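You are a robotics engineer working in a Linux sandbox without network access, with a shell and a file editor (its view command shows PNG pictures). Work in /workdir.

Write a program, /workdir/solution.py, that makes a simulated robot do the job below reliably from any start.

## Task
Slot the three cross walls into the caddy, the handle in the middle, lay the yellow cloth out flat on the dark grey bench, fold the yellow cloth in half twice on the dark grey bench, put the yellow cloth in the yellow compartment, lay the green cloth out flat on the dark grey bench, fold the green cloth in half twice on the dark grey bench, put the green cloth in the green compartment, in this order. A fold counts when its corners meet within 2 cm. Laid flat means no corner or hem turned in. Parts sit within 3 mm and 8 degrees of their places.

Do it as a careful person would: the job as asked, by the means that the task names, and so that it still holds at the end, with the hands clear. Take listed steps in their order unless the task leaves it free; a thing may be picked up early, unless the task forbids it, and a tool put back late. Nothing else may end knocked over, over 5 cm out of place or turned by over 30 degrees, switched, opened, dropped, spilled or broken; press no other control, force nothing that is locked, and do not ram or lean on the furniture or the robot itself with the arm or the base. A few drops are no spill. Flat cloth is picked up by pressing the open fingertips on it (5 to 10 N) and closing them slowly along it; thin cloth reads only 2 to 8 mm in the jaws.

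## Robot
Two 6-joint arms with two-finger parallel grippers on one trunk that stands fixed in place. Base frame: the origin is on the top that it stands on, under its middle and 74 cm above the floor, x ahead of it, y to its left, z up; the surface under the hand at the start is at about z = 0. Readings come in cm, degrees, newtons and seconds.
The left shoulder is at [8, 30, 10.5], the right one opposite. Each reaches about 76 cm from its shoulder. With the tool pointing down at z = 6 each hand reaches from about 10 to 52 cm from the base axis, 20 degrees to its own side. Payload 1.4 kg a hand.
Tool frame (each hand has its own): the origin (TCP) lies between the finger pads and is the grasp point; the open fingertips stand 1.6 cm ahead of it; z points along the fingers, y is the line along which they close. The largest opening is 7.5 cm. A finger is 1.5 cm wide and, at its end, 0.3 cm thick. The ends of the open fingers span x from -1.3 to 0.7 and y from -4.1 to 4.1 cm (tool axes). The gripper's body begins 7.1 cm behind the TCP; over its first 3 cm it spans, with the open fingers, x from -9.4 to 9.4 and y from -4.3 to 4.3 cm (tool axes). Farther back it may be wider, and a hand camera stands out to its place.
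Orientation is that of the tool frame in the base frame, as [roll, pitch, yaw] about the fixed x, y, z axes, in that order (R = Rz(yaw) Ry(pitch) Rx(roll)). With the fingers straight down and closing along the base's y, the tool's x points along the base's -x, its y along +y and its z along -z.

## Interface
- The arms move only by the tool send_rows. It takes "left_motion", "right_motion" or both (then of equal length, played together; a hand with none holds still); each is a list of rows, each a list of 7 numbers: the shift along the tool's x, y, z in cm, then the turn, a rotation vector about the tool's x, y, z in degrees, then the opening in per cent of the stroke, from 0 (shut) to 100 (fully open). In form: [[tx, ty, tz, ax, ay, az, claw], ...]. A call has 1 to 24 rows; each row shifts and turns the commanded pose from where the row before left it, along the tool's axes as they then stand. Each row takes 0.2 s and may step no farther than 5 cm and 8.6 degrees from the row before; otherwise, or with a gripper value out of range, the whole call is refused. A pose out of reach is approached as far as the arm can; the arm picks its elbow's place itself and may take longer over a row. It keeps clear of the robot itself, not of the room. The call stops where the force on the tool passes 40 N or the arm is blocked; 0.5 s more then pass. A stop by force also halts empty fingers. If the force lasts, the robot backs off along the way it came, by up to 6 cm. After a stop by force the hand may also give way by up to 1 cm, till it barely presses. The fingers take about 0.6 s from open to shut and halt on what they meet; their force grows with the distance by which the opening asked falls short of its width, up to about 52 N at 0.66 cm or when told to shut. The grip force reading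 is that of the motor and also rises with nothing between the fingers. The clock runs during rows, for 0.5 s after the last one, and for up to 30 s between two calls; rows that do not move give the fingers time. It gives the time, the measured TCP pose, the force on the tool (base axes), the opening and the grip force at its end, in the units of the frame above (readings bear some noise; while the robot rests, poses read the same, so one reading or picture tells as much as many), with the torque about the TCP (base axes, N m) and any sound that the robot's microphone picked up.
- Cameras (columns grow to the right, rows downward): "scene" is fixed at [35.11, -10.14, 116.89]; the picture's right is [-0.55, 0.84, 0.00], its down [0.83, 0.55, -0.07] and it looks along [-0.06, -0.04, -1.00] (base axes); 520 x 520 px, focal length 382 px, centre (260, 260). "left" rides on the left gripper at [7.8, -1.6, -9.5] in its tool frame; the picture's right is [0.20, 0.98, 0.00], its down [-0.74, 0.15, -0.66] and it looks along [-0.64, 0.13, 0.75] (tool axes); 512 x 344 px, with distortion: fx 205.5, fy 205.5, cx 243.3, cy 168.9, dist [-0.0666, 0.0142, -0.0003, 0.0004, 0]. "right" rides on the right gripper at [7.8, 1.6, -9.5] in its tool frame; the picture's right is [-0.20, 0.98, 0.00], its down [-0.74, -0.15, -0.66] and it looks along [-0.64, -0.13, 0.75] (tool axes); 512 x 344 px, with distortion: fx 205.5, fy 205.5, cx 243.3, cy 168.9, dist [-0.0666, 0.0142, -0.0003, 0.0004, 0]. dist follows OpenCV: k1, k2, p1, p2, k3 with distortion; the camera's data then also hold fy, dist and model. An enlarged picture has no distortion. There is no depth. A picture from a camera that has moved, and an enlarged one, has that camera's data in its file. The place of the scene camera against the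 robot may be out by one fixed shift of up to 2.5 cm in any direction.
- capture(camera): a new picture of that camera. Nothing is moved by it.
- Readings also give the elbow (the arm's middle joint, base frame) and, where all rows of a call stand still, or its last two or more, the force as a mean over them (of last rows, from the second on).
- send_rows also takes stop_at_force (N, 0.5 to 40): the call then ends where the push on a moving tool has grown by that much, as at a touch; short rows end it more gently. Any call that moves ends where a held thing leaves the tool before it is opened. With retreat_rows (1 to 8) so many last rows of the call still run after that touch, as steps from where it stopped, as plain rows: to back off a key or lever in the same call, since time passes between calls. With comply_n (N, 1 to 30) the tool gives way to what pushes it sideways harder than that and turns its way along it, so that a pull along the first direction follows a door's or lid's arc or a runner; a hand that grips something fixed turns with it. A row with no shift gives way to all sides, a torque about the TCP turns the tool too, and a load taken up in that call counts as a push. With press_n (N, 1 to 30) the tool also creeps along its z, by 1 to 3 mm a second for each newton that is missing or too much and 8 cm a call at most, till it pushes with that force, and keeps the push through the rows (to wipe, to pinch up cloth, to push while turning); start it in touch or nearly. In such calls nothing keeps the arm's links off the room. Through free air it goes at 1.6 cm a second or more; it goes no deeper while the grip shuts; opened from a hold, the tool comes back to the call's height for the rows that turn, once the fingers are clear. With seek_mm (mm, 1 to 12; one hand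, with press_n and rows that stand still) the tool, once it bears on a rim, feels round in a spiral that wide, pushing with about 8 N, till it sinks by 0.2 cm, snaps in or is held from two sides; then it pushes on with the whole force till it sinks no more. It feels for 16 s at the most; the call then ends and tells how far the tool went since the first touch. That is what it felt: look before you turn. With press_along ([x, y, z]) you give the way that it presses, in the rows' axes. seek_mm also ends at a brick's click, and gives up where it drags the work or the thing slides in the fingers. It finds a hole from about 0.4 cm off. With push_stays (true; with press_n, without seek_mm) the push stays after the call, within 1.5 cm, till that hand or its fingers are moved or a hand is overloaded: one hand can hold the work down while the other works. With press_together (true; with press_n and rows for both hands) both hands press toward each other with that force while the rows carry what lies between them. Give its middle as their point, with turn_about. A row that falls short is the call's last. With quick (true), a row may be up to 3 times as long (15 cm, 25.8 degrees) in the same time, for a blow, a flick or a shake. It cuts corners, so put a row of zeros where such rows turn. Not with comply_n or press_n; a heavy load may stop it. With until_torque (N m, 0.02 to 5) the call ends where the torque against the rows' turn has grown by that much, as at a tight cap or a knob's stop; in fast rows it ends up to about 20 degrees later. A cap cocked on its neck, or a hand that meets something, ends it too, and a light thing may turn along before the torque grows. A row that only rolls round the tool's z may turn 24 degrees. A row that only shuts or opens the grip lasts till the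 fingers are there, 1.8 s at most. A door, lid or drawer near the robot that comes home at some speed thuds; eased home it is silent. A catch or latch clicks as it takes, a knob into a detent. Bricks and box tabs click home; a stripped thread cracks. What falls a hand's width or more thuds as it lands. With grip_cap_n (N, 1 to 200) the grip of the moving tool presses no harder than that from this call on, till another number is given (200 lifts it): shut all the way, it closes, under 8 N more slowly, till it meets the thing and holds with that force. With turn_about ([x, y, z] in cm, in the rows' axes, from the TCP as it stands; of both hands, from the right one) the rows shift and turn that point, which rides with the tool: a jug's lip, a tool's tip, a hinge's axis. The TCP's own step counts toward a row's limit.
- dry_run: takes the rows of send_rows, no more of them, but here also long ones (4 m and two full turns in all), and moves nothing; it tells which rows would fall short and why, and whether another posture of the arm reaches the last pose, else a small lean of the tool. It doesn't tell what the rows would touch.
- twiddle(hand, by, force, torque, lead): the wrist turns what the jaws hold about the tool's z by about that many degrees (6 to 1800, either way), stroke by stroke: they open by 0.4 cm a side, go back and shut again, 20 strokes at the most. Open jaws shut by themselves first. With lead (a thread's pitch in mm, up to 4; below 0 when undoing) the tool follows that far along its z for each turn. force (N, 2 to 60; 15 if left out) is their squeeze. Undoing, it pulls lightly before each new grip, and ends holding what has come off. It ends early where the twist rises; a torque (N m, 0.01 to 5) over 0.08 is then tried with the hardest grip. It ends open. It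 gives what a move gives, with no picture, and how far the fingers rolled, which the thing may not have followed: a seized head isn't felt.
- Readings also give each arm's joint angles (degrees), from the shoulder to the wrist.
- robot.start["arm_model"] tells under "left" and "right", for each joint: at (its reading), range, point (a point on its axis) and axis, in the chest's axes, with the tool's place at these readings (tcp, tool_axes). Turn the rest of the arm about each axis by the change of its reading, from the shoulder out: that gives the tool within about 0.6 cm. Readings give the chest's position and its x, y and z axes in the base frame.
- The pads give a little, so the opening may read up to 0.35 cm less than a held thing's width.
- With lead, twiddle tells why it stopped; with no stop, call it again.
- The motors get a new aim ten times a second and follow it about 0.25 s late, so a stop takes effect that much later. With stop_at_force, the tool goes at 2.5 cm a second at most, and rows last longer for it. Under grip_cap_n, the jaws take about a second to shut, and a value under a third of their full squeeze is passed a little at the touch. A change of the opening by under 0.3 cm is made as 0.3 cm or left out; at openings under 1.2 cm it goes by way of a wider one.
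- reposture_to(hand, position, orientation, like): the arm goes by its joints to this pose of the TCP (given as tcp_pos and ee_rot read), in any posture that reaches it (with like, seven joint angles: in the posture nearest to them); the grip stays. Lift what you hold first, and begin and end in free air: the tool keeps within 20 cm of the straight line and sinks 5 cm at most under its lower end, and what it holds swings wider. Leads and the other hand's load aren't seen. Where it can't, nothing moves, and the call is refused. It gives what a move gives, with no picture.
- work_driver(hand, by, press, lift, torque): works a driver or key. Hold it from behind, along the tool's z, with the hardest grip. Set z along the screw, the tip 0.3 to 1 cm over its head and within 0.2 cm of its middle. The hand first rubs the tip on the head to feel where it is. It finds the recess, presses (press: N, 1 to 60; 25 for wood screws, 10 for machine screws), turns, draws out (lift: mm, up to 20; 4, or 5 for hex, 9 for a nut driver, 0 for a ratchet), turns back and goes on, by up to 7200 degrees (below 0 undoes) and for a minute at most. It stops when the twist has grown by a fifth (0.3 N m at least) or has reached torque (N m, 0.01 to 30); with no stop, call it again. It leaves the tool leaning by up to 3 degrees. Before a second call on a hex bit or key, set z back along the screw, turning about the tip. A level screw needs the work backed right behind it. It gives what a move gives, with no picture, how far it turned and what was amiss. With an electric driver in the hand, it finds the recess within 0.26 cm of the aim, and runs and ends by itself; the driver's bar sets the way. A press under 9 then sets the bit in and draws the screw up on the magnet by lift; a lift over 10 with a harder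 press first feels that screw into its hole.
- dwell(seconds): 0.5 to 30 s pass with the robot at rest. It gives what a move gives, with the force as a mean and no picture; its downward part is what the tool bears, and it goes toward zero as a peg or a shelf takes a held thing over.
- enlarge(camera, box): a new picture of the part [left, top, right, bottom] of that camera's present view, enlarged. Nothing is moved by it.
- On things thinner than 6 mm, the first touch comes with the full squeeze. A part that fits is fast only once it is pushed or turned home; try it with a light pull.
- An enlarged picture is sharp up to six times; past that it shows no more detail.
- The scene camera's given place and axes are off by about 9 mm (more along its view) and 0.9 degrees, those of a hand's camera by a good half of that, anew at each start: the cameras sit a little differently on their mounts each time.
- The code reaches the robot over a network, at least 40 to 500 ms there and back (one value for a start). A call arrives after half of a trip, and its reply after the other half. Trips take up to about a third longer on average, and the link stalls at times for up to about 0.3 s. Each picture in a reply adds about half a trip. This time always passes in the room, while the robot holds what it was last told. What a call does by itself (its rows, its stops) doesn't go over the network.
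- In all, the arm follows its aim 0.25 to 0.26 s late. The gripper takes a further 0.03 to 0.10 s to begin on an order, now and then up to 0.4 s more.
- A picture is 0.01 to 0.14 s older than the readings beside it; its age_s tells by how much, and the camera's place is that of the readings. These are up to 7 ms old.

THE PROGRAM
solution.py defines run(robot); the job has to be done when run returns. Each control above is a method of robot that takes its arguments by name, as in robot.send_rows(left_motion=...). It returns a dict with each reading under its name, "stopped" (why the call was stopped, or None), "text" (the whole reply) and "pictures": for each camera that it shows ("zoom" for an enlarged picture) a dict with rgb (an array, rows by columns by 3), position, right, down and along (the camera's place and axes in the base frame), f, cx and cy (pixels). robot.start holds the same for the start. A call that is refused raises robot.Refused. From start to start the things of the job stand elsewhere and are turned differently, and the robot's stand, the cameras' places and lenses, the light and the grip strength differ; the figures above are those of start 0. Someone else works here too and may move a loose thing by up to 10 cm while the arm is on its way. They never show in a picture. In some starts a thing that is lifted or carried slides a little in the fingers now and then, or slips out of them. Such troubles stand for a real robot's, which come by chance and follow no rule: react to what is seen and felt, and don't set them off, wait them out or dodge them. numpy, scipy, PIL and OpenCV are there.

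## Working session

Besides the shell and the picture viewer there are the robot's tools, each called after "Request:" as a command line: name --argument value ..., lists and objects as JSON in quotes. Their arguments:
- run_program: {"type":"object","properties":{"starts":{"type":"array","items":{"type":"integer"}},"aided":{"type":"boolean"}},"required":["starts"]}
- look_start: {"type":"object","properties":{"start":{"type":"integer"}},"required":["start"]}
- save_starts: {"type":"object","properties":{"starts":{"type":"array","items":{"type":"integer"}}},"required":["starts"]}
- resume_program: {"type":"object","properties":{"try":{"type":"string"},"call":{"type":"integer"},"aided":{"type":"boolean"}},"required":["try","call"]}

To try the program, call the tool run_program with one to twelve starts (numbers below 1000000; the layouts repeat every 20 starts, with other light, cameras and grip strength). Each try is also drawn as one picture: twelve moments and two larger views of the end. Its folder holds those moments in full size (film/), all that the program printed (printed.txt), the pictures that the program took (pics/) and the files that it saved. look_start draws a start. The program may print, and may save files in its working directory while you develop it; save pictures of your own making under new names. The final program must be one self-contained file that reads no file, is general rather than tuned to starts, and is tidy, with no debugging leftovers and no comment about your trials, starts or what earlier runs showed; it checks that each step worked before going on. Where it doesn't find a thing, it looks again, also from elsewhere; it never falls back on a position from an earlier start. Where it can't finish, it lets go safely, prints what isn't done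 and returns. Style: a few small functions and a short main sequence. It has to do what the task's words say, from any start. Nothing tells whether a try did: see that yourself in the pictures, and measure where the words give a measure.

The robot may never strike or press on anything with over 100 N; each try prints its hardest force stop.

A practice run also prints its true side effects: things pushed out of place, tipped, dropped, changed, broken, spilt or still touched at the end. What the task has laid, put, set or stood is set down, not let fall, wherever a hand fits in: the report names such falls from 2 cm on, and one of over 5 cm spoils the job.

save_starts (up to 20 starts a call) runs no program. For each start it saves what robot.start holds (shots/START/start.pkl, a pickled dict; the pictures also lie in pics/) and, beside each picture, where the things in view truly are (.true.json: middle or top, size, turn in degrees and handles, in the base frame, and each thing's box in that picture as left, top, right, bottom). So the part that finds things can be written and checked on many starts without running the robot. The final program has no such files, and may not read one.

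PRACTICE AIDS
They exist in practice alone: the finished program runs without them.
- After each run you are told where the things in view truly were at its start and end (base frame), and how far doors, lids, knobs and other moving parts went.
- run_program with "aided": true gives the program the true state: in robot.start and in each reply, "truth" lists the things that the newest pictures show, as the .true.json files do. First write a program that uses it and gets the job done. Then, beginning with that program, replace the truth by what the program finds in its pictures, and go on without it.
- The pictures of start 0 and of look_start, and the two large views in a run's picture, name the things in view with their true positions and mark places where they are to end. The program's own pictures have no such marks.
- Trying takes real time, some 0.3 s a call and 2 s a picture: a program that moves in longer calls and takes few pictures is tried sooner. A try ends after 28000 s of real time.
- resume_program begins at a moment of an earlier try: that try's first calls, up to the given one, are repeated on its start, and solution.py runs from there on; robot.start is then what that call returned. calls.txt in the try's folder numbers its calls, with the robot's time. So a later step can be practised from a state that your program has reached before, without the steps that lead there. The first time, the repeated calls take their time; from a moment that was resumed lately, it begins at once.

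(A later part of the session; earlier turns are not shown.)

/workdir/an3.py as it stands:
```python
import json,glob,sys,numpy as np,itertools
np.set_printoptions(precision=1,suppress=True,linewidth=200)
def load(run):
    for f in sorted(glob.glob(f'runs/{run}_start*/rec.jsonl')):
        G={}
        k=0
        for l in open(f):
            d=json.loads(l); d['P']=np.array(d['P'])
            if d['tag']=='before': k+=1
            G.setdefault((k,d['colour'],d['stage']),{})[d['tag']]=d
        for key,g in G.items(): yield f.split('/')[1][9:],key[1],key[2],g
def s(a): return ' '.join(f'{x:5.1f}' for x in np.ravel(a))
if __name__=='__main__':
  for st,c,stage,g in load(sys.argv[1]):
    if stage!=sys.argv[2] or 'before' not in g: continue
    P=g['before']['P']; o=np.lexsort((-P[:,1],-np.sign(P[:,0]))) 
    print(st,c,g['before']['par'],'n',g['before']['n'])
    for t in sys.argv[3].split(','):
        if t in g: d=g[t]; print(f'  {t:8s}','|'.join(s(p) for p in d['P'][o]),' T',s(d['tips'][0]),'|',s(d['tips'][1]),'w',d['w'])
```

```bash
cd /workdir; cat an7.py; python3 an7.py 075 twice before,pinched,hung,done opening,inset,force; python3 an7.py 075 in before,pinched,done
```

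```text
from an3 import *
run=sys.argv[1]; stage=sys.argv[2]; tags=sys.argv[3].split(','); keys=sys.argv[4].split(',') if len(sys.argv)>4 else []
for st,c,sg,g in load(run):
    if sg!=stage or tags[0] not in g: continue
    par=g[tags[0]]['par']; line=f"{st:>2s}{c[0]} "+' '.join(f'{par[k]}' for k in keys if k in par)
    for t in tags:
        if t not in g: continue
        P=g[t]['P']; line+=f" |{t[:3]} w{g[t]['w'][1]:.2f}"
        if t==tags[0]: line+=f" ({P[0,0]:5.1f})"; P0=P
        elif t=='pinched': line+=f" ({P[0,0]-P0[0,0]:4.1f})"
        line+=''.join(f" {P[i,0]-P[0,0]:4.1f},{P[i,1]-P[0,1]:4.1f}" for i in (3,1,2))
        line+=f" m{max(np.linalg.norm(a-b) for a in P for b in P):.1f}"
    print(line)
120y 6.6 4.5 7 |bef w6.57 (-14.6)  0.4, 1.0 28.2, 0.4 28.2, 0.7 m28.2 |pin w0.99 ( 3.3) -0.3, 1.2 21.7, 1.0 22.7, 1.5 m23.0 |hun w0.26  1.1, 2.3  3.5, 6.2  5.2, 4.7 m8.0 |don w2.96 -1.3, 2.4 -1.7, 6.8 -1.0, 4.1 m7.0
121y 6.6 7 7 |bef w6.50 (-14.3)  0.2, 1.0 28.2, 0.8 28.1, 1.0 m28.2 |pin w0.32 ( 2.6) -0.1, 1.0 23.0, 2.6 24.4, 1.9 m24.5 |hun w0.32  0.1, 2.0  1.5, 5.2  2.4, 4.4 m6.3 |don w3.01 -1.2, 2.0  1.8, 5.0  1.8, 4.3 m5.3
122y 5 9.5 7 |bef w4.98 (-14.5)  0.6, 0.8 28.2, 0.3 28.3, 0.7 m28.3 |pin w0.17 ( 0.3)  0.2, 0.2 27.1, 0.6 27.9, 1.1 m27.9 |hun w0.17 -2.9, 5.2  4.2,-0.6  6.5, 8.1 m10.4 |don w3.02 -3.0, 8.4  0.9, 0.0  3.3,13.2 m13.7
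123y 6.6 4.5 12 |bef w6.47 (-14.8)  0.6, 0.2 28.1,-0.8 28.6,-0.5 m28.6 |pin w0.24 ( 3.4) -0.1, 0.6 21.2, 0.0 23.5, 0.8 m23.6 |hun w0.24  0.7, 2.1  2.2, 6.1  3.8, 3.5 m7.3 |don w2.97 -1.0, 1.8 -1.5, 6.0 -0.8, 3.3 m6.2
124y 6.6 7 12 |bef w6.55 (-14.5)  0.3, 0.9 28.2, 0.2 28.1, 0.3 m28.2 |pin w0.40 ( 1.4)  0.4, 0.9 24.5,-0.5 25.6,-1.0 m25.6 |hun w0.22  1.1, 2.8  3.1, 4.1  3.8, 4.2 m6.3 |don w2.99 -0.3, 2.9 -0.4, 4.0 -2.8, 4.5 m5.3
125y 6.6 7 7 |bef w6.53 (-14.6)  0.4, 0.8 28.2, 1.5 28.2, 1.7 m28.2 |pin w0.31 ( 2.6)  0.1, 0.8 23.1, 3.5 25.1, 2.9 m25.2 |hun w0.30 -0.1, 1.1  1.3, 5.2  2.0, 3.2 m5.5 |don w3.00  1.1, 3.2  2.2, 5.8  3.1, 4.0 m6.2
126y 5 9.5 12 |bef w4.99 (-14.3)  0.6, 0.7 28.2, 0.7 28.2, 1.1 m28.2 |pin w0.18 ( 0.3)  0.2, 0.2 27.3, 0.8 27.8, 1.0 m27.8 |hun w0.18 -3.2, 5.2  3.7,-0.6  5.8, 6.2 m9.1 |don w2.99 -3.3, 9.5  0.5, 1.4  5.1, 8.3 m10.0
127y 5 7 12 |bef w5.05 (-14.5)  0.2, 1.0 28.2, 0.3 28.1, 0.6 m28.2 |pin w0.34 ( 4.0) -1.1, 1.6 21.1, 0.5 20.9, 0.8 m22.2 |hun w0.34  1.9, 4.2  3.8,-0.1  3.2, 1.7 m5.3 |don w2.96 -2.5, 4.8  0.0, 1.0 -1.8, 3.0 m5.4
128y 6.6 9.5 7 |bef w6.49 (-14.4)  0.5, 0.6 28.2, 0.3 28.5, 0.7 m28.5 |pin w0.26 ( 1.6) -0.1, 0.6 24.8, 0.3 26.2, 0.7 m26.3 |hun w0.26  3.3,-1.3  7.1,-3.4  9.8,-0.6 m10.1 |don w2.99 -1.2, 2.0  2.0,-0.5 -3.4, 3.2 m6.5
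129y 5 9.5 12 |bef w4.96 (-14.4)  0.4, 0.7 28.2, 0.3 28.3, 0.8 m28.3 |pin w0.42 ( 0.5) -0.1, 0.2 26.4, 0.3 27.6, 0.8 m27.7 |hun w0.19 -1.2,-0.2  4.9,-5.4  7.8, 1.0 m9.1 |don w2.98 -2.9, 4.6  1.6,-8.0  3.8,-1.1 m13.4
130y 5 4.5 7 |bef w4.99 (-14.3)  0.6, 0.6 28.2, 0.7 28.4, 1.1 m28.4 |pin w0.17 ( 3.2) -2.2, 2.4 22.5, 1.8 24.1, 2.5 m26.3 |hun w0.19 -10.6, 3.0  1.0, 0.1 15.8, 5.6 m26.5 |don w2.95 -9.5,11.8  0.1, 1.0 12.5, 5.9 m22.9
131y 6.6 4.5 7 |bef w6.59 (-14.5)  0.6, 0.7 28.2, 0.0 28.3, 0.4 m28.3 |pin w0.26 ( 3.6) -0.5, 1.2 21.6, 0.5 22.9, 1.3 m23.4 |hun w0.26  0.4, 1.8  2.1, 4.3  2.6, 3.3 m6.0 |don w3.00 -0.5, 1.9  0.2, 6.5 -3.8, 3.5 m6.5
120y  |bef w7.50 ( -4.7) -1.5, 2.1 -1.8, 6.6 -1.1, 3.9 m6.9 |pin w7.50 ( 1.0) -1.1, 2.2 -1.1, 6.6 -0.8, 3.9 m6.7 |don w7.50 -0.4, 1.8  0.0, 3.1 -2.4, 4.6 m5.7
121y  |bef w7.49 ( -5.7) -1.0, 1.7  1.6, 5.1  1.5, 4.6 m5.3 |pin w7.49 ( 2.3) -1.3, 2.1  0.9, 5.0 -1.0, 4.5 m5.1 |don w7.49 -1.2, 2.2 -0.5, 6.6 -3.8, 5.0 m6.6
122y  |bef w3.02 ( -5.6) -3.6, 8.1  0.9, 0.1  2.4,13.5 m13.7 |pin w7.50 ( 1.7) -3.4, 8.4  0.8, 0.2  0.8,14.0 m14.0 |don w7.50 -3.4, 8.4  0.8, 0.2  0.8,14.0 m14.0
122y  |bef w7.50 ( -5.4) -3.8, 8.1  0.9, 0.2  0.7,14.0 m14.0 |pin w7.50 ( 1.6) -3.6, 8.3  0.8, 0.2 -1.6,13.7 m13.8 |don w7.50 -3.7, 8.3  0.8, 0.2 -1.7,13.7 m13.8
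122y  |bef w7.50 ( -5.5) -3.6, 8.4  0.8, 0.2 -0.2,14.3 m14.3 |pin w7.50 ( 1.6) -3.6, 8.2  0.7, 0.2 -2.7,13.5 m13.8 |don w7.50 -3.6, 8.2  0.8, 0.2 -2.7,13.5 m13.8
123y  |bef w7.49 ( -4.7) -1.0, 1.7 -1.6, 6.0 -0.9, 3.3 m6.2 |pin w7.49 ( 3.3) -2.6, 2.3 -3.3, 6.7 -2.6, 4.0 m7.5 |don w7.49 -2.8, 2.6 -2.8, 4.8 -6.2, 4.5 m7.7
124y  |bef w7.49 ( -5.3) -0.6, 2.8 -0.7, 4.0 -3.2, 4.3 m5.4 |pin w7.49 ( 1.6) -0.4, 2.8 -0.5, 3.9 -3.0, 4.4 m5.3 |don w7.49  0.3, 1.8  0.0, 1.9 -2.4, 3.3 m4.1
125y  |bef w7.50 ( -6.8)  0.8, 2.9  2.7, 5.3  3.4, 3.9 m6.0 |pin w7.50 ( 1.4)  0.2, 2.5  1.6, 4.9  2.0, 3.4 m5.2 |don w7.50  0.2, 2.5  1.7, 5.0  2.1, 3.4 m5.4
125y  |bef w7.50 ( -6.7)  0.8, 2.8  2.2, 5.1  2.9, 3.8 m5.6 |pin w7.50 ( 2.1) -0.4, 2.4  0.5, 4.5  0.8, 3.2 m4.6 |don w7.50 -0.2, 2.5  0.8, 4.6  1.1, 3.2 m4.7
125y  |bef w7.50 ( -6.4)  0.2, 2.8  1.8, 4.6  2.6, 3.6 m5.0 |pin w7.50 ( 1.9) -0.6, 2.1  0.0, 3.6  0.5, 3.2 m3.6 |don w7.50 -1.0, 1.8 -0.4, 2.0 -2.8, 4.1 m5.7
126y  |bef w2.99 ( -5.2) -4.1, 9.2  0.4, 1.4  4.4, 8.8 m10.0 |pin w7.49 ( 1.3) -3.8, 9.9  0.4, 1.8  3.8, 7.7 m10.6 |don w7.49 -3.8, 9.9  0.4, 1.8  3.8, 7.7 m10.6
126y  |bef w7.49 ( -5.1) -4.1, 9.7  0.4, 1.9  3.5, 7.8 m10.6 |pin w7.49 ( 1.0) -3.6, 9.9  0.4, 1.9  3.9, 7.6 m10.6 |don w7.49 -3.6,10.1  0.4, 2.0  3.9, 7.7 m10.7
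126y  |bef w7.49 ( -5.8) -3.8,10.1  0.3, 2.2  3.5, 7.9 m10.8 |pin w7.49 ( 1.9) -3.7,10.3  0.1, 2.3  3.4, 7.8 m11.0 |don w7.49 -3.7,10.2  0.2, 2.3  3.4, 7.8 m10.9
127y  |bef w7.49 ( -5.6) -2.1, 4.8  0.1, 0.7 -1.5, 2.9 m5.2 |pin w7.49 ( 1.2) -1.7, 4.6  0.3, 0.3 -1.2, 2.5 m4.9 |don w7.49 -1.1, 4.4  1.3,-0.9 -0.5, 1.9 m5.8
128y  |bef w7.49 ( -5.2) -1.2, 1.9  2.0,-0.5 -3.5, 3.0 m6.5 |pin w7.49 ( 2.0) -1.4, 1.9  1.6,-0.3 -3.7, 3.2 m6.4 |don w7.49 -1.7, 2.2  1.0, 0.4 -2.8, 3.9 m5.7
129y  |bef w7.46 ( -5.4) -1.5, 5.4 -1.6,-7.9  2.1,-2.0 m13.3 |pin w7.46 ( 0.7) -0.0, 5.8 -2.5,-7.6  2.1,-1.9 m13.7 |don w7.46 -0.1, 5.7 -2.5,-7.6  2.0,-1.9 m13.6
129y  |bef w7.46 ( -6.2) -1.0, 6.0 -1.2,-7.6  2.1,-1.1 m13.5 |pin w7.46 ( 1.5) -0.2, 6.4 -2.0,-7.2  1.7,-0.8 m13.7 |don w7.46 -0.4, 6.2 -1.9,-7.4  1.6,-0.9 m13.7
129y  |bef w7.46 ( -5.8) -0.9, 6.2 -1.2,-7.4  1.6,-0.9 m13.6 |pin w7.46 ( 0.9) -0.3, 6.4 -1.1,-7.3 -0.6, 1.2 m13.7 |don w7.46 -0.3, 6.3 -1.0,-7.4 -0.6, 1.1 m13.7
130y  |bef w7.49 ( -2.1) -9.1,11.5 -0.1, 1.6 11.9, 6.9 m21.6 |pin w7.49 ( 0.6) -8.5,12.5 -0.1, 1.6 12.3, 5.9 m21.9 |don w7.49 -8.2,12.7 -0.1, 1.7 12.4, 5.6 m21.9
130y  |bef w7.49 ( -2.5) -9.5,11.8 -0.2, 1.7 11.8, 6.8 m21.9 |pin w7.49 ( 0.5) -8.7,12.6 -0.1, 1.7 12.0, 6.0 m21.8 |don w7.49 -8.7,12.6 -0.1, 1.7 12.0, 6.0 m21.8
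130y  |bef w7.49 ( -2.4) -9.9,12.0 -0.6, 1.8 11.4, 7.0 m21.9 |pin w7.49 ( 1.4) -9.9,12.0 -0.7, 2.0 11.3, 6.3 m22.0 |don w7.49 -9.8,12.0 -0.7, 1.8 11.5, 6.3 m22.1
131y  |bef w7.47 ( -5.4)  0.0, 1.3  1.4, 5.7 -3.0, 3.2 m5.9 |pin w7.47 ( 1.5)  0.4, 1.3  1.8, 5.4 -2.6, 3.2 m5.7 |don w7.47  0.4, 1.4 -0.7, 3.8 -2.6, 3.3 m4.2
```

```bash
cd /workdir; for r in 070 071 072 073 074; do echo $r; python3 an7.py $r twice before,pinched,down,done pin; done 2>&1 | cut -c1-230
```

```text
070
60g  |bef w4.94 (-15.4)  0.0, 1.8 28.0,-0.9 27.6,-0.6 m28.1 |pin w0.42 ( 1.5) -0.7, 2.3 26.1, 0.9 24.6, 0.4 m26.8 |dow w0.39 -0.6, 2.3  5.0, 1.1  3.8, 0.2 m6.4 |don w2.99 -0.5, 2.4 -0.8,-0.1  1.4,-0.1 m3.1
61g  |bef w5.00 (-13.6) -0.2, 0.9 27.5, 1.5 27.6, 1.7 m27.8 |pin w0.33 ( 0.8) -0.3, 0.8 26.3, 2.7 25.8, 3.2 m26.7 |dow w0.33  0.1, 0.9  7.0, 1.7  6.3, 2.5 m8.0 |don w3.03  0.0, 1.0 -0.6, 0.1  1.2,-0.4 m1.9
62g  |bef w4.97 (-14.3) -0.1, 1.4 28.0, 0.3 27.5, 0.4 m28.1 |pin w0.35 ( 1.6) -0.7, 1.7 25.7, 2.1 25.6, 1.8 m26.4 |dow w0.35 -0.4, 1.5  4.7, 1.3  5.5, 2.0 m6.7 |don w3.04 -0.3, 1.5 -1.3,-0.3  0.1,-0.1 m2.0
63y  |bef w5.00 (-12.3)  0.4,-0.0 26.8, 0.5 28.0, 2.7 m28.1
63y  |bef w4.97 (-12.8)  1.1, 0.1 27.7, 1.0 28.7, 3.4 m28.9 |pin w1.18 ( 0.4)  1.1, 0.1 26.1, 1.6 25.4, 3.7 m26.4 |dow w1.18  1.3, 0.1  3.1,-0.2  5.1, 3.6 m6.2 |don w2.98  1.3, 0.1  0.1,-0.6  1.4, 1.9 m3.3
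63g  |bef w4.98 (-12.7) -0.1, 1.7 27.7, 1.8 27.6, 0.3 m27.8 |pin w0.29 ( 0.3) -0.2, 1.7 24.8, 2.3 25.3, 1.3 m25.5 |dow w0.29 -0.0, 1.9  4.2, 1.9  4.6, 0.7 m5.1 |don w3.00  0.1, 1.9 -0.3, 1.8  0.5, 0.7 m2.0
64g  |bef w4.95 (-14.4) -0.0, 1.7 27.8, 0.0 27.5, 0.3 m27.9 |pin w0.40 ( 1.3) -0.8, 2.3 24.9, 1.0 25.1, 1.1 m25.9 |dow w0.36 -0.6, 2.3  4.0, 0.5  4.2, 0.4 m5.4 |don w2.97 -0.5, 2.3 -1.5, 0.0  0.3,-0.1 m2.6
65g  |bef w5.00 (-14.1)  1.4,-1.4 27.9,-2.3 29.1,-1.8 m29.2
65g  |bef w5.00 (-13.8)  1.3,-0.9 27.5, 1.5 28.3, 0.4 m28.3
65g  |bef w5.03 (-13.6)  1.2,-0.8 27.0, 1.6 28.1, 1.0 m28.1
65g  |bef w5.03 (-13.6)  1.0,-0.6 27.1, 1.8 27.7, 0.6 m27.7
66g  |bef w4.99 (-14.3)  0.2, 1.9 27.6, 0.2 27.8, 0.5 m27.8 |pin w0.35 ( 0.3)  0.1, 1.8 25.2, 0.5 24.4, 0.5 m25.2 |dow w0.32  0.2, 1.8  3.8, 0.2  3.2, 0.2 m4.3 |don w2.96  0.2, 1.9 -1.0,-0.0 -0.3, 0.1 m2.3
67y  |bef w4.98 (-14.9)  1.3,-3.0 27.7,-3.7 29.2,-3.6 m29.4
67y  |bef w5.00 (-14.4)  1.2,-2.2 26.3,-1.5 27.1,-1.7 m27.2
67y  |bef w4.98 (-14.3)  1.2,-2.2 25.4,-1.7 26.5,-2.0 m26.6 |pin w0.34 (-0.6)  1.1,-2.2 24.5,-1.5 25.6, 1.1 m25.7 |dow w0.20  1.2,-2.3  2.2,-1.5  4.7,-0.6 m5.8 |don w2.99  1.2,-2.3  1.1,-2.2  1.2,-2.1 m2.6
67g  |bef w4.96 (-13.7)  2.1,-3.1 27.7,-2.4 29.4,-2.2 m29.5
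67g  |bef w5.05 (-13.5)  2.0,-3.0 27.4,-1.8 28.9,-0.7 m28.9
67g  |bef w4.98 (-13.5)  1.8,-2.8 27.8,-0.8 29.0,-0.9 m29.0
67g  |bef w4.96 (-13.1)  1.4,-2.5 27.4,-0.5 28.2,-0.4 m28.2
68g  |bef w4.95 (-15.2)  1.3, 4.0 28.0, 0.0 29.2, 2.8 m29.3
68g  |bef w5.01 (-14.7)  0.1, 5.3 25.8, 0.8 26.4, 1.9 m26.5
68g  |bef w5.04 (-14.6)  0.1, 5.2 25.1, 0.0 26.2, 2.2 m26.3 |pin w0.29 ( 1.1) -0.9, 6.4 22.8, 1.3 23.7, 4.3 m24.8 |dow w0.27 -0.4, 6.7  2.2, 0.0  4.8, 2.9 m7.4 |don w3.03  0.8, 6.5  1.4,-0.5  0.7, 2.1 m7.0
69y  |bef w4.99 (-14.5)  0.8, 0.3 28.2, 0.0 28.6, 0.4 m28.6 |pin w0.45 ( 1.1)  0.5, 0.6 25.5, 1.0 24.6, 0.9 m25.5 |dow w0.45  0.9, 0.5  4.2, 0.1  3.5, 0.1 m4.7 |don w3.01  0.8, 0.6 -0.8,-0.0  0.0, 0.0 m1.9
69g  |bef w4.99 (-15.1)  1.2,-1.1 27.9,-2.9 29.1,-2.8 m29.2
69g  |bef w4.96 (-14.1)  1.0,-0.6 27.2, 0.4 28.2, 0.5 m28.2
69g  |bef w4.99 (-14.6)  0.8,-0.3 27.7,-0.3 28.2,-0.2 m28.2 |pin w1.09 ( 1.2)  0.3, 0.4 23.3, 0.9 24.4, 1.0 m24.6 |dow w1.06  0.5, 0.6  2.4, 0.4 16.5,-5.2 m17.3 |don w2.98  0.5, 0.6  0.4, 0.5 15.3,-5.6 m16.3
72y  |bef w4.92 (-14.5)  0.8,-0.3 27.7,-0.5 28.1, 0.1 m28.1 |pin w0.30 ( 0.7)  0.5, 0.0 26.8, 1.6 25.6, 0.8 m26.9 |dow w0.30  1.1, 0.0  5.2, 0.7  4.8, 0.5 m6.0 |don w3.04  1.1, 0.0 -0.8, 0.1  0.2, 0.1 m2.1
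72g  |bef w4.96 (-12.8) 27.6, 2.6  0.1, 0.0 27.6, 0.3 m27.7 |pin w0.32 ( 0.8) 23.5, 3.1 -0.1, 0.1 25.5, 1.7 m25.7 |dow w0.32  4.7, 2.5  0.1, 0.2  5.7, 1.0 m6.8 |don w3.02  1.8, 3.3  0.0, 0.2  0.3, 0.6 m4.4
73y  |bef w4.99 (-13.7) -0.1, 2.9 27.7, 0.3 27.3, 0.9 m27.9 |pin w0.29 ( 0.9) -0.2, 2.8 24.9, 1.3 25.4, 1.9 m25.6 |dow w0.29 -0.0, 3.1  4.4, 0.6  3.9, 0.6 m5.6 |don w3.01 -0.0, 3.1 -1.1, 0.0  0.6,-0.2 m3.4
071
072
80y  |bef w4.93 (-13.9)  0.3, 0.9 28.1, 0.4 28.1, 0.6 m28.1 |pin w0.33 ( 1.0)  0.1, 1.0 25.4, 1.4 24.5, 1.2 m25.4 |dow w0.33  0.4, 0.9  5.5, 0.2  4.8, 0.0 m5.8 |don w2.97  0.4, 0.9  0.3,-0.3  1.1,-0.1 m1.5
81y  |bef w4.99 (-13.6)  0.5, 0.6 28.1, 0.6 28.4, 1.2 m28.4 |pin w0.36 ( 0.6)  0.3, 0.7 25.4, 1.1 24.5, 1.3 m25.4 |dow w0.34  0.7, 0.6  5.2, 0.3  4.5, 0.5 m5.5 |don w3.00  0.7, 0.6 -0.1, 0.2  0.8, 0.4 m1.4
82y  |bef w4.99 (-14.2)  0.3, 0.9 28.1, 0.3 27.9, 0.6 m28.1 |pin w0.32 ( 0.8)  0.1, 1.1 25.3, 1.3 24.3, 1.3 m25.4 |dow w0.32  0.4, 1.0  5.3, 0.3  4.6, 0.3 m5.7 |don w3.01  0.3, 1.1  0.2,-0.2  1.0, 0.1 m1.6
82g  |bef w4.99 (-14.3)  0.4, 0.8 28.1, 0.2 28.0, 0.6 m28.1 |pin w0.48 ( 0.4)  0.3, 0.9 25.4, 0.8 24.5, 0.9 m25.4 |dow w0.45  0.5, 0.8  5.0, 0.3  4.4, 0.3 m5.3 |don w3.01  0.5, 0.8  0.2, 0.1  0.9, 0.2 m1.6
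84y  |bef w4.93 (-14.5)  0.2, 1.0 28.1, 0.4 28.1, 0.6 m28.1 |pin w0.46 ( 0.7)  0.0, 1.1 26.4, 1.5 25.5, 1.7 m26.4 |dow w0.46  0.3, 1.0  6.0, 0.3  5.6, 0.6 m6.5 |don w3.02  0.3, 1.1  0.0,-0.4  1.1,-0.1 m1.6
84g  |bef w4.99 (-14.8)  0.7, 0.7 28.1,-0.1 28.2, 0.5 m28.2 |pin w0.41 ( 1.4)  0.2, 1.0 26.1, 1.2 24.8, 1.4 m26.1 |dow w0.41  0.2, 1.0  5.3, 0.8  4.3, 0.9 m5.8 |don w3.02  0.2, 1.0 -0.7, 0.2  0.2, 0.7 m1.3
85y  |bef w4.94 (-14.2)  0.4, 0.9 28.1, 0.4 28.0, 0.6 m28.1 |pin w0.32 ( 1.5) -0.9, 2.0 23.6, 2.2 22.8, 2.0 m24.5 |dow w0.32 -0.5, 1.9  4.2, 0.0  3.7,-0.1 m5.5 |don w3.04 -0.4, 1.9 -1.2, 0.2  0.4,-0.4 m2.7
85g  |bef w4.92 (-13.6)  0.5, 0.8 28.0, 0.1 27.8, 0.5 m28.0 |pin w0.30 ( 2.0) -1.0, 2.6 24.3, 2.6 23.8, 2.4 m25.3 |dow w0.30 -1.3, 2.8  2.4, 3.0  2.2, 2.9 m4.9 |don w3.04 -1.3, 2.8 -4.1, 2.7 -1.4, 2.1 m4.9
86y  |bef w4.99 (-13.2) -1.3, 4.7 28.0, 1.4 26.3, 1.5 m29.5 |pin w0.35 ( 0.8) -1.6, 4.8 24.5, 2.1 23.5, 2.8 m26.2 |dow w0.18 -1.1, 4.9  6.2, 3.1  5.4, 2.4 m7.9 |don w3.01 -1.1, 4.9  0.7, 1.3  4.2, 1.5 m6.3
86g  |bef w4.99 (-14.6)  0.3, 0.8 28.0, 0.1 28.1, 0.2 m28.1 |pin w0.53 ( 0.2)  0.2, 0.8 26.7, 1.3 26.0, 1.1 m26.8 |dow w0.53  0.5, 0.8  5.0, 0.7  4.6, 0.6 m5.8 |don w3.04  0.4, 0.9 -0.8,-0.1  0.0, 0.0 m1.7
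87y  |bef w4.97 (-15.0)  0.5, 0.8 28.1,-0.3 28.2, 0.1 m28.2 |pin w0.32 ( 0.6)  0.2, 0.9 25.6, 0.4 24.3, 0.5 m25.6 |dow w0.31  0.5, 0.8  5.6,-0.1  4.7, 0.0 m6.1 |don w3.02  0.4, 0.9  0.2,-0.3  0.7, 0.1 m1.3
88y  |bef w4.92 (-14.6)  0.4, 0.6 27.8, 0.2 27.8, 0.5 m27.8 |pin w0.48 ( 0.6)  0.2, 0.7 26.3, 2.4 25.7, 1.7 m26.5 |dow w0.48  0.6, 0.6  5.4, 1.9  5.7, 1.0 m6.9 |don w3.00  0.6, 0.8 -0.4, 0.1  0.4, 0.3 m1.2
88g  |bef w4.92 (-14.0)  0.1,-0.2 26.9,-0.3 28.1, 0.6 m28.1
88g  |bef w5.02 (-14.0)  0.4,-0.2 27.1, 0.2 27.4, 1.2 m27.4
88g  |bef w5.04 (-14.1)  0.5,-0.1 27.2, 0.1 27.8, 0.9 m27.8 |pin w0.70 ( 0.3)  0.3, 0.3 23.5, 2.5 25.9, 2.4 m26.1 |dow w0.70  1.1, 0.2  3.2, 0.5  5.7, 0.2 m6.5 |don w3.00  1.1, 0.2  0.1,-0.9  1.4,-0.9 m1.8
89y  |bef w4.97 (-14.3)  0.6, 0.6 28.0, 0.1 28.2, 0.5 m28.2 |pin w0.31 ( 1.0)  0.2, 0.7 25.9, 0.9 24.7, 1.0 m25.9 |dow w0.31  0.8, 0.6  5.7, 0.2  4.8, 0.3 m6.2 |don w3.04  0.8, 0.5 -0.0,-0.3  0.9,-0.0 m1.3
89g  |bef w4.99 (-14.0)  0.3, 0.9 28.1, 0.7 28.0, 1.0 m28.1 |pin w0.34 ( 0.8) -0.0, 1.1 25.2, 1.5 24.2, 1.4 m25.2 |dow w0.34  0.3, 1.0  5.2, 0.3  4.5, 0.3 m5.5 |don w2.99  0.3, 1.1  0.1,-0.1  0.8, 0.1 m1.6
90y  |bef w5.00 (-14.3)  0.5, 0.8 28.0, 0.2 28.1, 0.7 m28.1 |pin w0.33 ( 0.1)  0.4, 0.8 25.8, 0.4 24.5, 0.6 m25.8 |dow w0.33  0.6, 0.7  5.2,-0.1  4.2, 0.0 m5.7 |don w2.96  0.6, 0.7 -0.2,-0.3  0.5, 0.0 m1.4
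90g  |bef w5.00 (-14.5)  0.2, 0.8 28.1, 0.1 28.2, 0.5 m28.2 |pin w0.33 ( 0.2)  0.2, 0.7 25.7, 0.3 25.1, 0.7 m25.7 |dow w0.33  0.7, 0.7  5.3,-0.3  4.8, 0.1 m5.7 |don w3.03  0.7, 0.7 -0.6,-0.6  0.6,-0.2 m2.0
91y  |bef w5.00 (-14.2)  0.3, 0.8 28.0, 0.4 27.9, 0.7 m28.0 |pin w0.43 ( 0.9) -0.0, 1.0 25.8, 1.6 26.1, 2.5 m26.2 |dow w0.42  0.1, 1.2  5.4, 0.6  6.0, 0.6 m6.5 |don w3.02  0.1, 1.2 -0.2,-0.3  1.0,-0.4 m1.9
91g  |bef w4.94 (-14.5)  0.4, 0.9 28.1, 0.3 28.1, 0.7 m28.1 |pin w0.38 ( 1.2)  0.1, 1.2 25.0, 1.3 24.2, 1.4 m25.0 |dow w0.38  0.3, 1.0  5.2,-0.1  4.6,-0.0 m5.5 |don w2.95  0.3, 1.0  0.4,-0.5  1.5,-0.2 m2.0
073
074
103y 6 |bef w4.99 (-14.5)  2.8, 2.1 28.1,-0.1 28.7, 0.8 m28.7
105y 0 |bef w4.99 (-14.3)  0.3, 0.8 28.0, 0.3 27.9, 0.5 m28.0 |pin w0.31 ( 0.6) -0.2, 1.3 25.5, 1.3 24.2, 1.0 m25.8 |dow w0.31  0.1, 1.3  5.8, 0.4  5.3, 0.2 m6.6 |don w3.04  0.2, 1.4  0.3, 0.3  1.7, 0.0 m2.2
105g 0 |bef w4.96 (-14.4)  0.5, 0.7 28.2, 0.2 28.1, 0.7 m28.2 |pin w0.34 ( 0.6)  0.1, 1.0 25.1, 0.9 24.3, 1.1 m25.1 |dow w0.34  0.3, 1.0  4.5, 0.8  3.9, 1.0 m4.9 |don w2.98  0.3, 0.9 -0.6, 0.5  0.4, 0.7 m1.6
106y 6 |bef w4.94 (-14.5)  0.4, 0.9 28.2, 0.6 28.0, 0.9 m28.2 |pin w0.42 ( 0.6) -0.1, 1.1 26.5, 2.3 26.7, 2.6 m26.8
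110y 6 |bef w4.99 (-14.4)  0.5, 0.7 28.2, 0.2 28.3, 0.6 m28.3 |pin w0.32 ( 0.2)  0.4, 0.8 25.8, 0.5 24.8, 0.7 m25.8
112y 6 |bef w4.99 (-13.5)  0.7, 0.4 27.6, 0.6 28.1, 1.3 m28.1 |pin w0.32 ( 0.2)  0.5, 0.5 26.0, 1.1 24.7, 1.2 m26.0
113y 0 |bef w5.01 (-15.2)  0.5, 0.8 28.0,-0.3 28.1, 0.0 m28.1 |pin w0.34 ( 0.8)  0.3, 0.9 26.0, 0.6 24.5, 0.5 m26.0 |dow w0.31  0.6, 0.7  5.6, 0.9  4.8, 0.8 m6.4 |don w3.05  0.5, 0.8 -0.5, 0.6  0.6, 0.5 m1.6
113g 0 |bef w4.98 (-14.4) 27.9, 0.1  0.4, 0.0 28.4,-0.1 m28.4 |pin w0.48 ( 0.5) 24.9, 0.4  0.5, 0.0 24.9, 0.1 m24.9 |dow w0.45  3.8, 0.8  0.4, 0.1  3.5, 0.6 m4.0 |don w3.02 -0.2, 0.3  0.4, 0.1 -1.0, 1.0 m1.7
114y 0 |bef w4.97 (-14.5)  0.3, 0.7 28.1, 0.3 28.2, 0.6 m28.2 |pin w0.34 ( 0.7)  0.2, 0.8 25.1, 1.2 24.3, 1.2 m25.1 |dow w0.33  0.3, 0.7  5.5, 0.7  4.8, 0.7 m5.8 |don w3.02  0.4, 0.7  0.2, 0.5  1.3, 0.6 m1.8
114g 6 |bef w5.01 (-14.1)  0.2, 0.9 28.2, 0.6 28.0, 0.7 m28.2 |pin w0.42 ( 0.5) -0.2, 1.2 26.3, 2.4 26.6, 2.7 m26.8
115y 6 |bef w5.01 (-13.7)  0.2, 1.1 28.2, 1.0 28.0, 1.4 m28.2 |pin w0.28 ( 0.5) -0.3, 1.3 26.3, 2.6 26.0, 2.7 m26.6
116y 6 |bef w4.92 (-14.2)  0.5, 0.7 28.2, 0.2 28.3, 0.5 m28.3 |pin w0.53 ( 0.2)  0.3, 0.8 26.2, 0.8 25.3, 0.9 m26.2
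117y 6 |bef w4.99 (-14.3)  0.4, 0.7 28.2, 0.2 28.1, 0.4 m28.2 |pin w0.34 ( 0.8) -0.4, 1.2 24.3, 1.0 23.4, 1.0 m24.7
118y 6 |bef w5.00 (-14.4)  0.4, 0.8 28.2, 0.3 28.2, 0.7 m28.2 |pin w0.32 ( 0.2)  0.2, 1.0 25.9, 0.8 24.5, 0.8 m25.9
119y 0 |bef w4.94 (-14.3)  0.2, 1.0 28.1, 0.4 28.0, 0.6 m28.1 |pin w0.55 ( 1.3) -0.6, 2.1 24.3, 2.4 23.6, 2.1 m24.9 |dow w0.53 -0.3, 2.0  3.1, 2.7  2.6, 2.5 m4.6 |don w2.98 -0.3, 2.0 -2.2, 2.9 -0.9, 2.5 m3.7
119g 6 |bef w4.99 (-14.4)  0.4, 0.8 28.2, 0.2 28.3, 0.7 m28.3 |pin w0.34 ( 0.8) -0.4, 1.3 24.2, 1.2 23.5, 1.6 m24.6
```

```bash
cd /workdir; cat pics.py; cat an3.py; ls runs/074_start105 | head -150 | tr '\n' ' '
```

```text
# pics.py RUN stage tag offset(s) : montage of kept pictures at record n+offset
from an3 import *
import cv2,os
run,stage,tag=sys.argv[1:4]; pat=sys.argv[4]; cols=int(sys.argv[5]); sc=float(sys.argv[6]); only=sys.argv[7].split(',') if len(sys.argv)>7 else None
ims=[]
for st,c,sg,g in load(run):
    if sg!=stage or tag not in g or (only and st+c[0] not in only): continue
    for p in pat.split(','):
        fs=[f for f in sorted(glob.glob(f'runs/{run}_start{st}/k*{p}.jpg')) if int(os.path.basename(f)[1:4])<=g[tag]['n']]
        im=cv2.resize(cv2.imread(fs[-1]),None,fx=sc,fy=sc,interpolation=cv2.INTER_AREA); cv2.putText(im,st+c[0],(3,14),0,.5,(255,0,255),1); ims.append(im)
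h,w=max(i.shape[0] for i in ims),max(i.shape[1] for i in ims)
M=np.zeros(((len(ims)+cols-1)//cols*h,cols*w,3),np.uint8)
for k,i in enumerate(ims): M[k//cols*h:k//cols*h+i.shape[0],k%cols*w:k%cols*w+i.shape[1]]=i
cv2.imwrite('v/m.png',M)
import json,glob,sys,numpy as np,itertools
np.set_printoptions(precision=1,suppress=True,linewidth=200)
def load(run):
    for f in sorted(glob.glob(f'runs/{run}_start*/rec.jsonl')):
        G={}
        k=0
        for l in open(f):
            d=json.loads(l); d['P']=np.array(d['P'])
            if d['tag']=='before': k+=1
            G.setdefault((k,d['colour'],d['stage']),{})[d['tag']]=d
        for key,g in G.items(): yield f.split('/')[1][9:],key[1],key[2],g
def s(a): return ' '.join(f'{x:5.1f}' for x in np.ravel(a))
if __name__=='__main__':
  for st,c,stage,g in load(sys.argv[1]):
    if stage!=sys.argv[2] or 'before' not in g: continue
    P=g['before']['P']; o=np.lexsort((-P[:,1],-np.sign(P[:,0]))) 
    print(st,c,g['before']['par'],'n',g['before']['n'])
    for t in sys.argv[3].split(','):
        if t in g: d=g[t]; print(f'  {t:8s}','|'.join(s(p) for p in d['P'][o]),' T',s(d['tips'][0]),'|',s(d['tips'][1]),'w',d['w'])
calls.txt cp_end.pkl cp_green.pkl cp_greenflat.pkl cp_greenin.pkl cp_greenonce.pkl cp_greentwice.pkl cp_yellow.pkl cp_yellowflat.pkl cp_yellowin.pkl cp_yellowonce.pkl cp_yellowtwice.pkl film film.png k001_16.jpg k002_23.jpg k003_24.jpg k004_27.jpg k005_27.jpg k006_28.jpg k007_32.jpg k008_33.jpg k009_33.jpg k010_36.jpg k011_36.jpg k012_38.jpg k013_39.jpg k014_39.jpg k015_42.jpg k016_49.jpg k017_50.jpg k018_53.jpg k019_53.jpg k020_54.jpg k021_58.jpg k022_59.jpg k023_59.jpg k024_63.jpg k025_67.jpg k026_70.jpg k027_70.jpg k028_72.jpg k029_73.jpg k030_73.jpg k031_76.jpg k032_83.jpg k033_84.jpg k034_87.jpg k035_87.jpg k036_88.jpg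 k037_92.jpg k038_93.jpg k039_93.jpg k040_97.jpg k041_100.jpg k042_100.jpg k043_102.jpg k044_103.jpg k045_103.jpg k046_106.jpg k047_116.jpg k048_119c.jpg k049_128c.jpg k050_130s.jpg k051_130s.jpg k052_131s.jpg k053_131s.jpg k054_145pil.jpg k055_146pir.jpg k056_148hul.jpg k057_153c.jpg k058_167c.jpg k059_183c.jpg k060_187s.jpg k061_201pir.jpg k062_203s.jpg k063_205s.jpg k064_207dor.jpg k065_226c.jpg k066_229.jpg k067_245c.jpg k068_256unl.jpg k069_261pil.jpg k070_264hul.jpg k071_266lal.jpg k072_271e.jpg k073_274c.jpg k074_282c.jpg k075_291c.jpg k076_293s.jpg k077_293s.jpg k078_294s.jpg k079_294s.jpg k080_306pil.jpg k081_307pir.jpg k082_309hul.jpg k083_314c.jpg k084_330c.jpg k085_334s.jpg k086_350pir.jpg k087_352s.jpg k088_354s.jpg k089_356dor.jpg k090_375c.jpg k091_378.jpg k092_395c.jpg k093_406unl.jpg k094_411pil.jpg k095_414hul.jpg k096_416lal.jpg k097_421e.jpg k098_424.jpg k099_434.jpg log.txt p065.png p067.png p090.png p092.png pics printed.txt rec.jsonl solution.py 
```

```bash
cd /workdir; cat an11.py; python3 an11.py 074; python3 an11.py 075; cat e37.py
```

```text
from an3 import *
run=sys.argv[1]
for st,c,sg,g in load(run):
    if sg!='once' or 'done' not in g: continue
    B,P,D=g['before']['P'],g['pinched']['P'],g['done']['P']; T=np.array(g['pinched']['tips'])
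    o=[int(np.argmax(B[:,:2]@d)) for d in ([1,-1],[1,1],[-1,1],[-1,-1])]; B,P,D=B[o],P[o],D[o]
    s=f"{st:>2s}{c[0]} {list(g['before']['par'].values())} "
    for name,f,n,t,w in (('L',1,2,T[0],g['pinched']['w'][0]),('R',0,3,T[1],g['pinched']['w'][1])):
        s+=f"|{name} w{w:.2f} {t[0]-(B[f,0]+B[n,0])/2:5.2f} mv {P[f,0]-B[f,0]:4.1f} {P[n,0]-B[n,0]:4.1f} -> {D[f,0]-D[n,0]:4.1f},{D[f,1]-D[n,1]:4.1f} "
    print(s)
103y [18, 0] |L w0.18 -0.18 mv -1.9  2.3 ->  1.0,-0.6 |R w0.18 -1.31 mv -2.4  1.8 ->  2.1,-3.0 
105y [18, 0] |L w0.22  0.06 mv -2.2  2.0 ->  0.2, 0.1 |R w0.19 -0.76 mv -2.1  2.2 ->  0.7,-0.5 
105g [18, 0] |L w0.19 -0.06 mv -2.2  2.0 ->  0.4, 0.1 |R w0.19 -0.99 mv -2.2  2.3 ->  0.7,-0.5 
106y [5, 0] |L w0.19  0.12 mv -2.0  2.2 ->  0.3, 0.2 |R w0.19 -0.55 mv -2.0  2.3 ->  0.9,-0.4 
110y [18, 0] |L w0.19  0.05 mv -2.1  2.1 ->  0.4,-0.0 |R w0.19 -1.07 mv -2.4  2.0 ->  0.7,-0.6 
112y [18, 0] |L w0.17 -0.59 mv -2.2  1.9 ->  0.8,-0.4 |R w0.17 -1.74 mv -2.0  2.0 ->  0.4,-0.7 
113y [5, 0] |L w0.17  0.66 mv -2.1  1.9 ->  0.3,-0.0 |R w0.20 -0.03 mv -2.0  2.3 ->  0.8,-0.6 
113g [5, 0] |L w0.17  0.01 mv -1.8  2.1 ->  0.1, 0.5 |R w0.20 -0.82 mv -2.0  1.7 ->  0.0, 0.4 
114y [18, 0] |L w0.18  0.20 mv -1.8  2.4 ->  0.4,-0.1 |R w0.18 -0.89 mv -2.3  1.8 ->  0.7,-0.5 
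114g [5, 0] |L w0.18 -0.06 mv -2.0  2.2 ->  0.1, 0.1 |R w0.18 -1.07 mv -2.3  2.1 ->  0.9,-0.3 
115y [18, 0] |L w0.17 -0.22 mv -1.8  2.3 ->  0.4, 0.2 |R w0.17 -1.14 mv -2.2  2.1 ->  1.1,-0.3 
116y [18, 0] |L w0.20 -0.50 mv -1.9  1.9 ->  0.3,-0.1 |R w0.17 -1.00 mv -2.3  2.1 ->  0.7,-0.5 
117y [18, 0] |L w0.19 -0.08 mv -2.2  2.0 ->  0.2, 0.1 |R w0.22 -0.76 mv -2.1  2.5 ->  0.5,-0.6 
118y [18, 0] |L w0.16  0.22 mv -2.1  2.1 ->  0.5, 0.1 |R w0.16 -0.77 mv -2.2  2.2 ->  0.7,-0.5 
119y [5, 0] |L w0.19  0.11 mv -1.9  2.2 ->  0.2, 0.1 |R w0.19 -1.00 mv -2.1  2.1 ->  1.0,-0.2 
119g [5, 0] |L w0.19  0.27 mv -1.8  2.4 ->  0.6,-0.2 |R w0.19 -0.89 mv -2.3  2.1 ->  0.8,-0.5 
120y [5, 0] |L w0.16 -0.25 mv -2.2  1.9 ->  0.3,-0.0 |R w0.19 -0.90 mv -2.0  2.3 ->  1.0,-0.3 
121y [5, 0] |L w0.19 -0.23 mv -2.1  2.2 ->  0.2, 0.1 |R w0.19 -1.33 mv -2.2  2.1 ->  1.0,-0.3 
122y [5, 0] |L w0.19  0.09 mv -2.1  2.0 ->  0.3,-0.0 |R w0.19 -0.96 mv -2.1  2.2 ->  0.8,-0.6 
123y [18, 0] |L w0.24  0.26 mv -2.0  2.3 ->  0.2,-0.4 |R w0.21 -0.10 mv -2.1  2.3 ->  0.0,-0.6 
124y [18, 0] |L w0.22  0.42 mv -1.8  2.6 ->  0.0, 0.1 |R w0.18 -0.66 mv -1.9  2.3 ->  0.8,-0.3 
125y [18, 0] |L w0.18 -0.54 mv -2.2  1.9 ->  0.2, 0.0 |R w0.18 -1.99 mv -2.3  2.0 ->  0.7,-0.5 
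126y [18, 0] |L w0.18  0.18 mv -1.7  2.3 ->  0.3, 0.1 |R w0.18 -0.80 mv -2.2  2.1 ->  0.6,-0.7 
127y [5, 0] |L w0.19  0.14 mv -2.0  2.2 ->  0.3, 0.1 |R w0.19 -1.11 mv -2.4  1.8 ->  1.0,-0.2 
128y [18, 0] |L w0.18  0.03 mv -2.1  2.1 ->  0.4,-0.2 |R w0.18 -0.79 mv -2.0  2.4 ->  0.6,-0.5 
129y [18, 0] |L w0.19  0.09 mv -2.2  2.1 ->  0.4,-0.1 |R w0.22 -0.71 mv -2.2  2.4 ->  0.7,-0.4 
130y [18, 0] |L w0.19 -0.20 mv -2.1  2.0 ->  0.4,-0.1 |R w0.19 -1.21 mv -2.5  1.9 ->  0.6,-0.6 
131y [18, 0] |L w0.18 -0.09 mv -1.9  2.0 ->  0.3,-0.1 |R w0.22 -0.91 mv -2.3  2.0 ->  0.6,-0.7 


def run(robot):
    cell=DEV['cell']=Cell(Spy(robot))
    rng=np.random.default_rng(int(robot.start['pictures']['scene']['rgb'].astype(int).sum()))
    pick=lambda *v: v[rng.integers(len(v))]
    def stage(name,**par): DEV['stage']=name; PAR.clear(); PAR.update(par); note('PAR',name,par)
    try:
        survey(cell); cell.find_rest(); home=cell.rest.pose
        for index in (0,1,-1): slot_wall(cell,index)
        cell.persist(move_rest,A(-10,-40.7,0))
        for colour in ('yellow','green'):
            DEV['colour']=colour; mark(cell,colour)
            try:
                stage('flat'); p=lay_flat(cell,colour); mark(cell,colour+'flat',p=p)
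                stage('once',lean=pick(5,18),bias=0); p=fold_once(cell,colour,p); mark(cell,colour+'once',p=p)
                stage('twice',pin=pick(0,6,6,6)); p=fold_twice(cell,colour,p); mark(cell,colour+'twice',p=p)
                stage('in',depth=pick(2.,2.6)); put_in(cell,colour,p); mark(cell,colour+'in')
            except Trouble as e:
                note('TROUBLE',e,traceback.format_exc()); cell.let_go(); return
        cell.persist(move_rest,at(home[0]),[bearing(home[1][:,0])]); cell.stand_aside(); mark(cell,'end')
    except Exception: note(traceback.format_exc())
```

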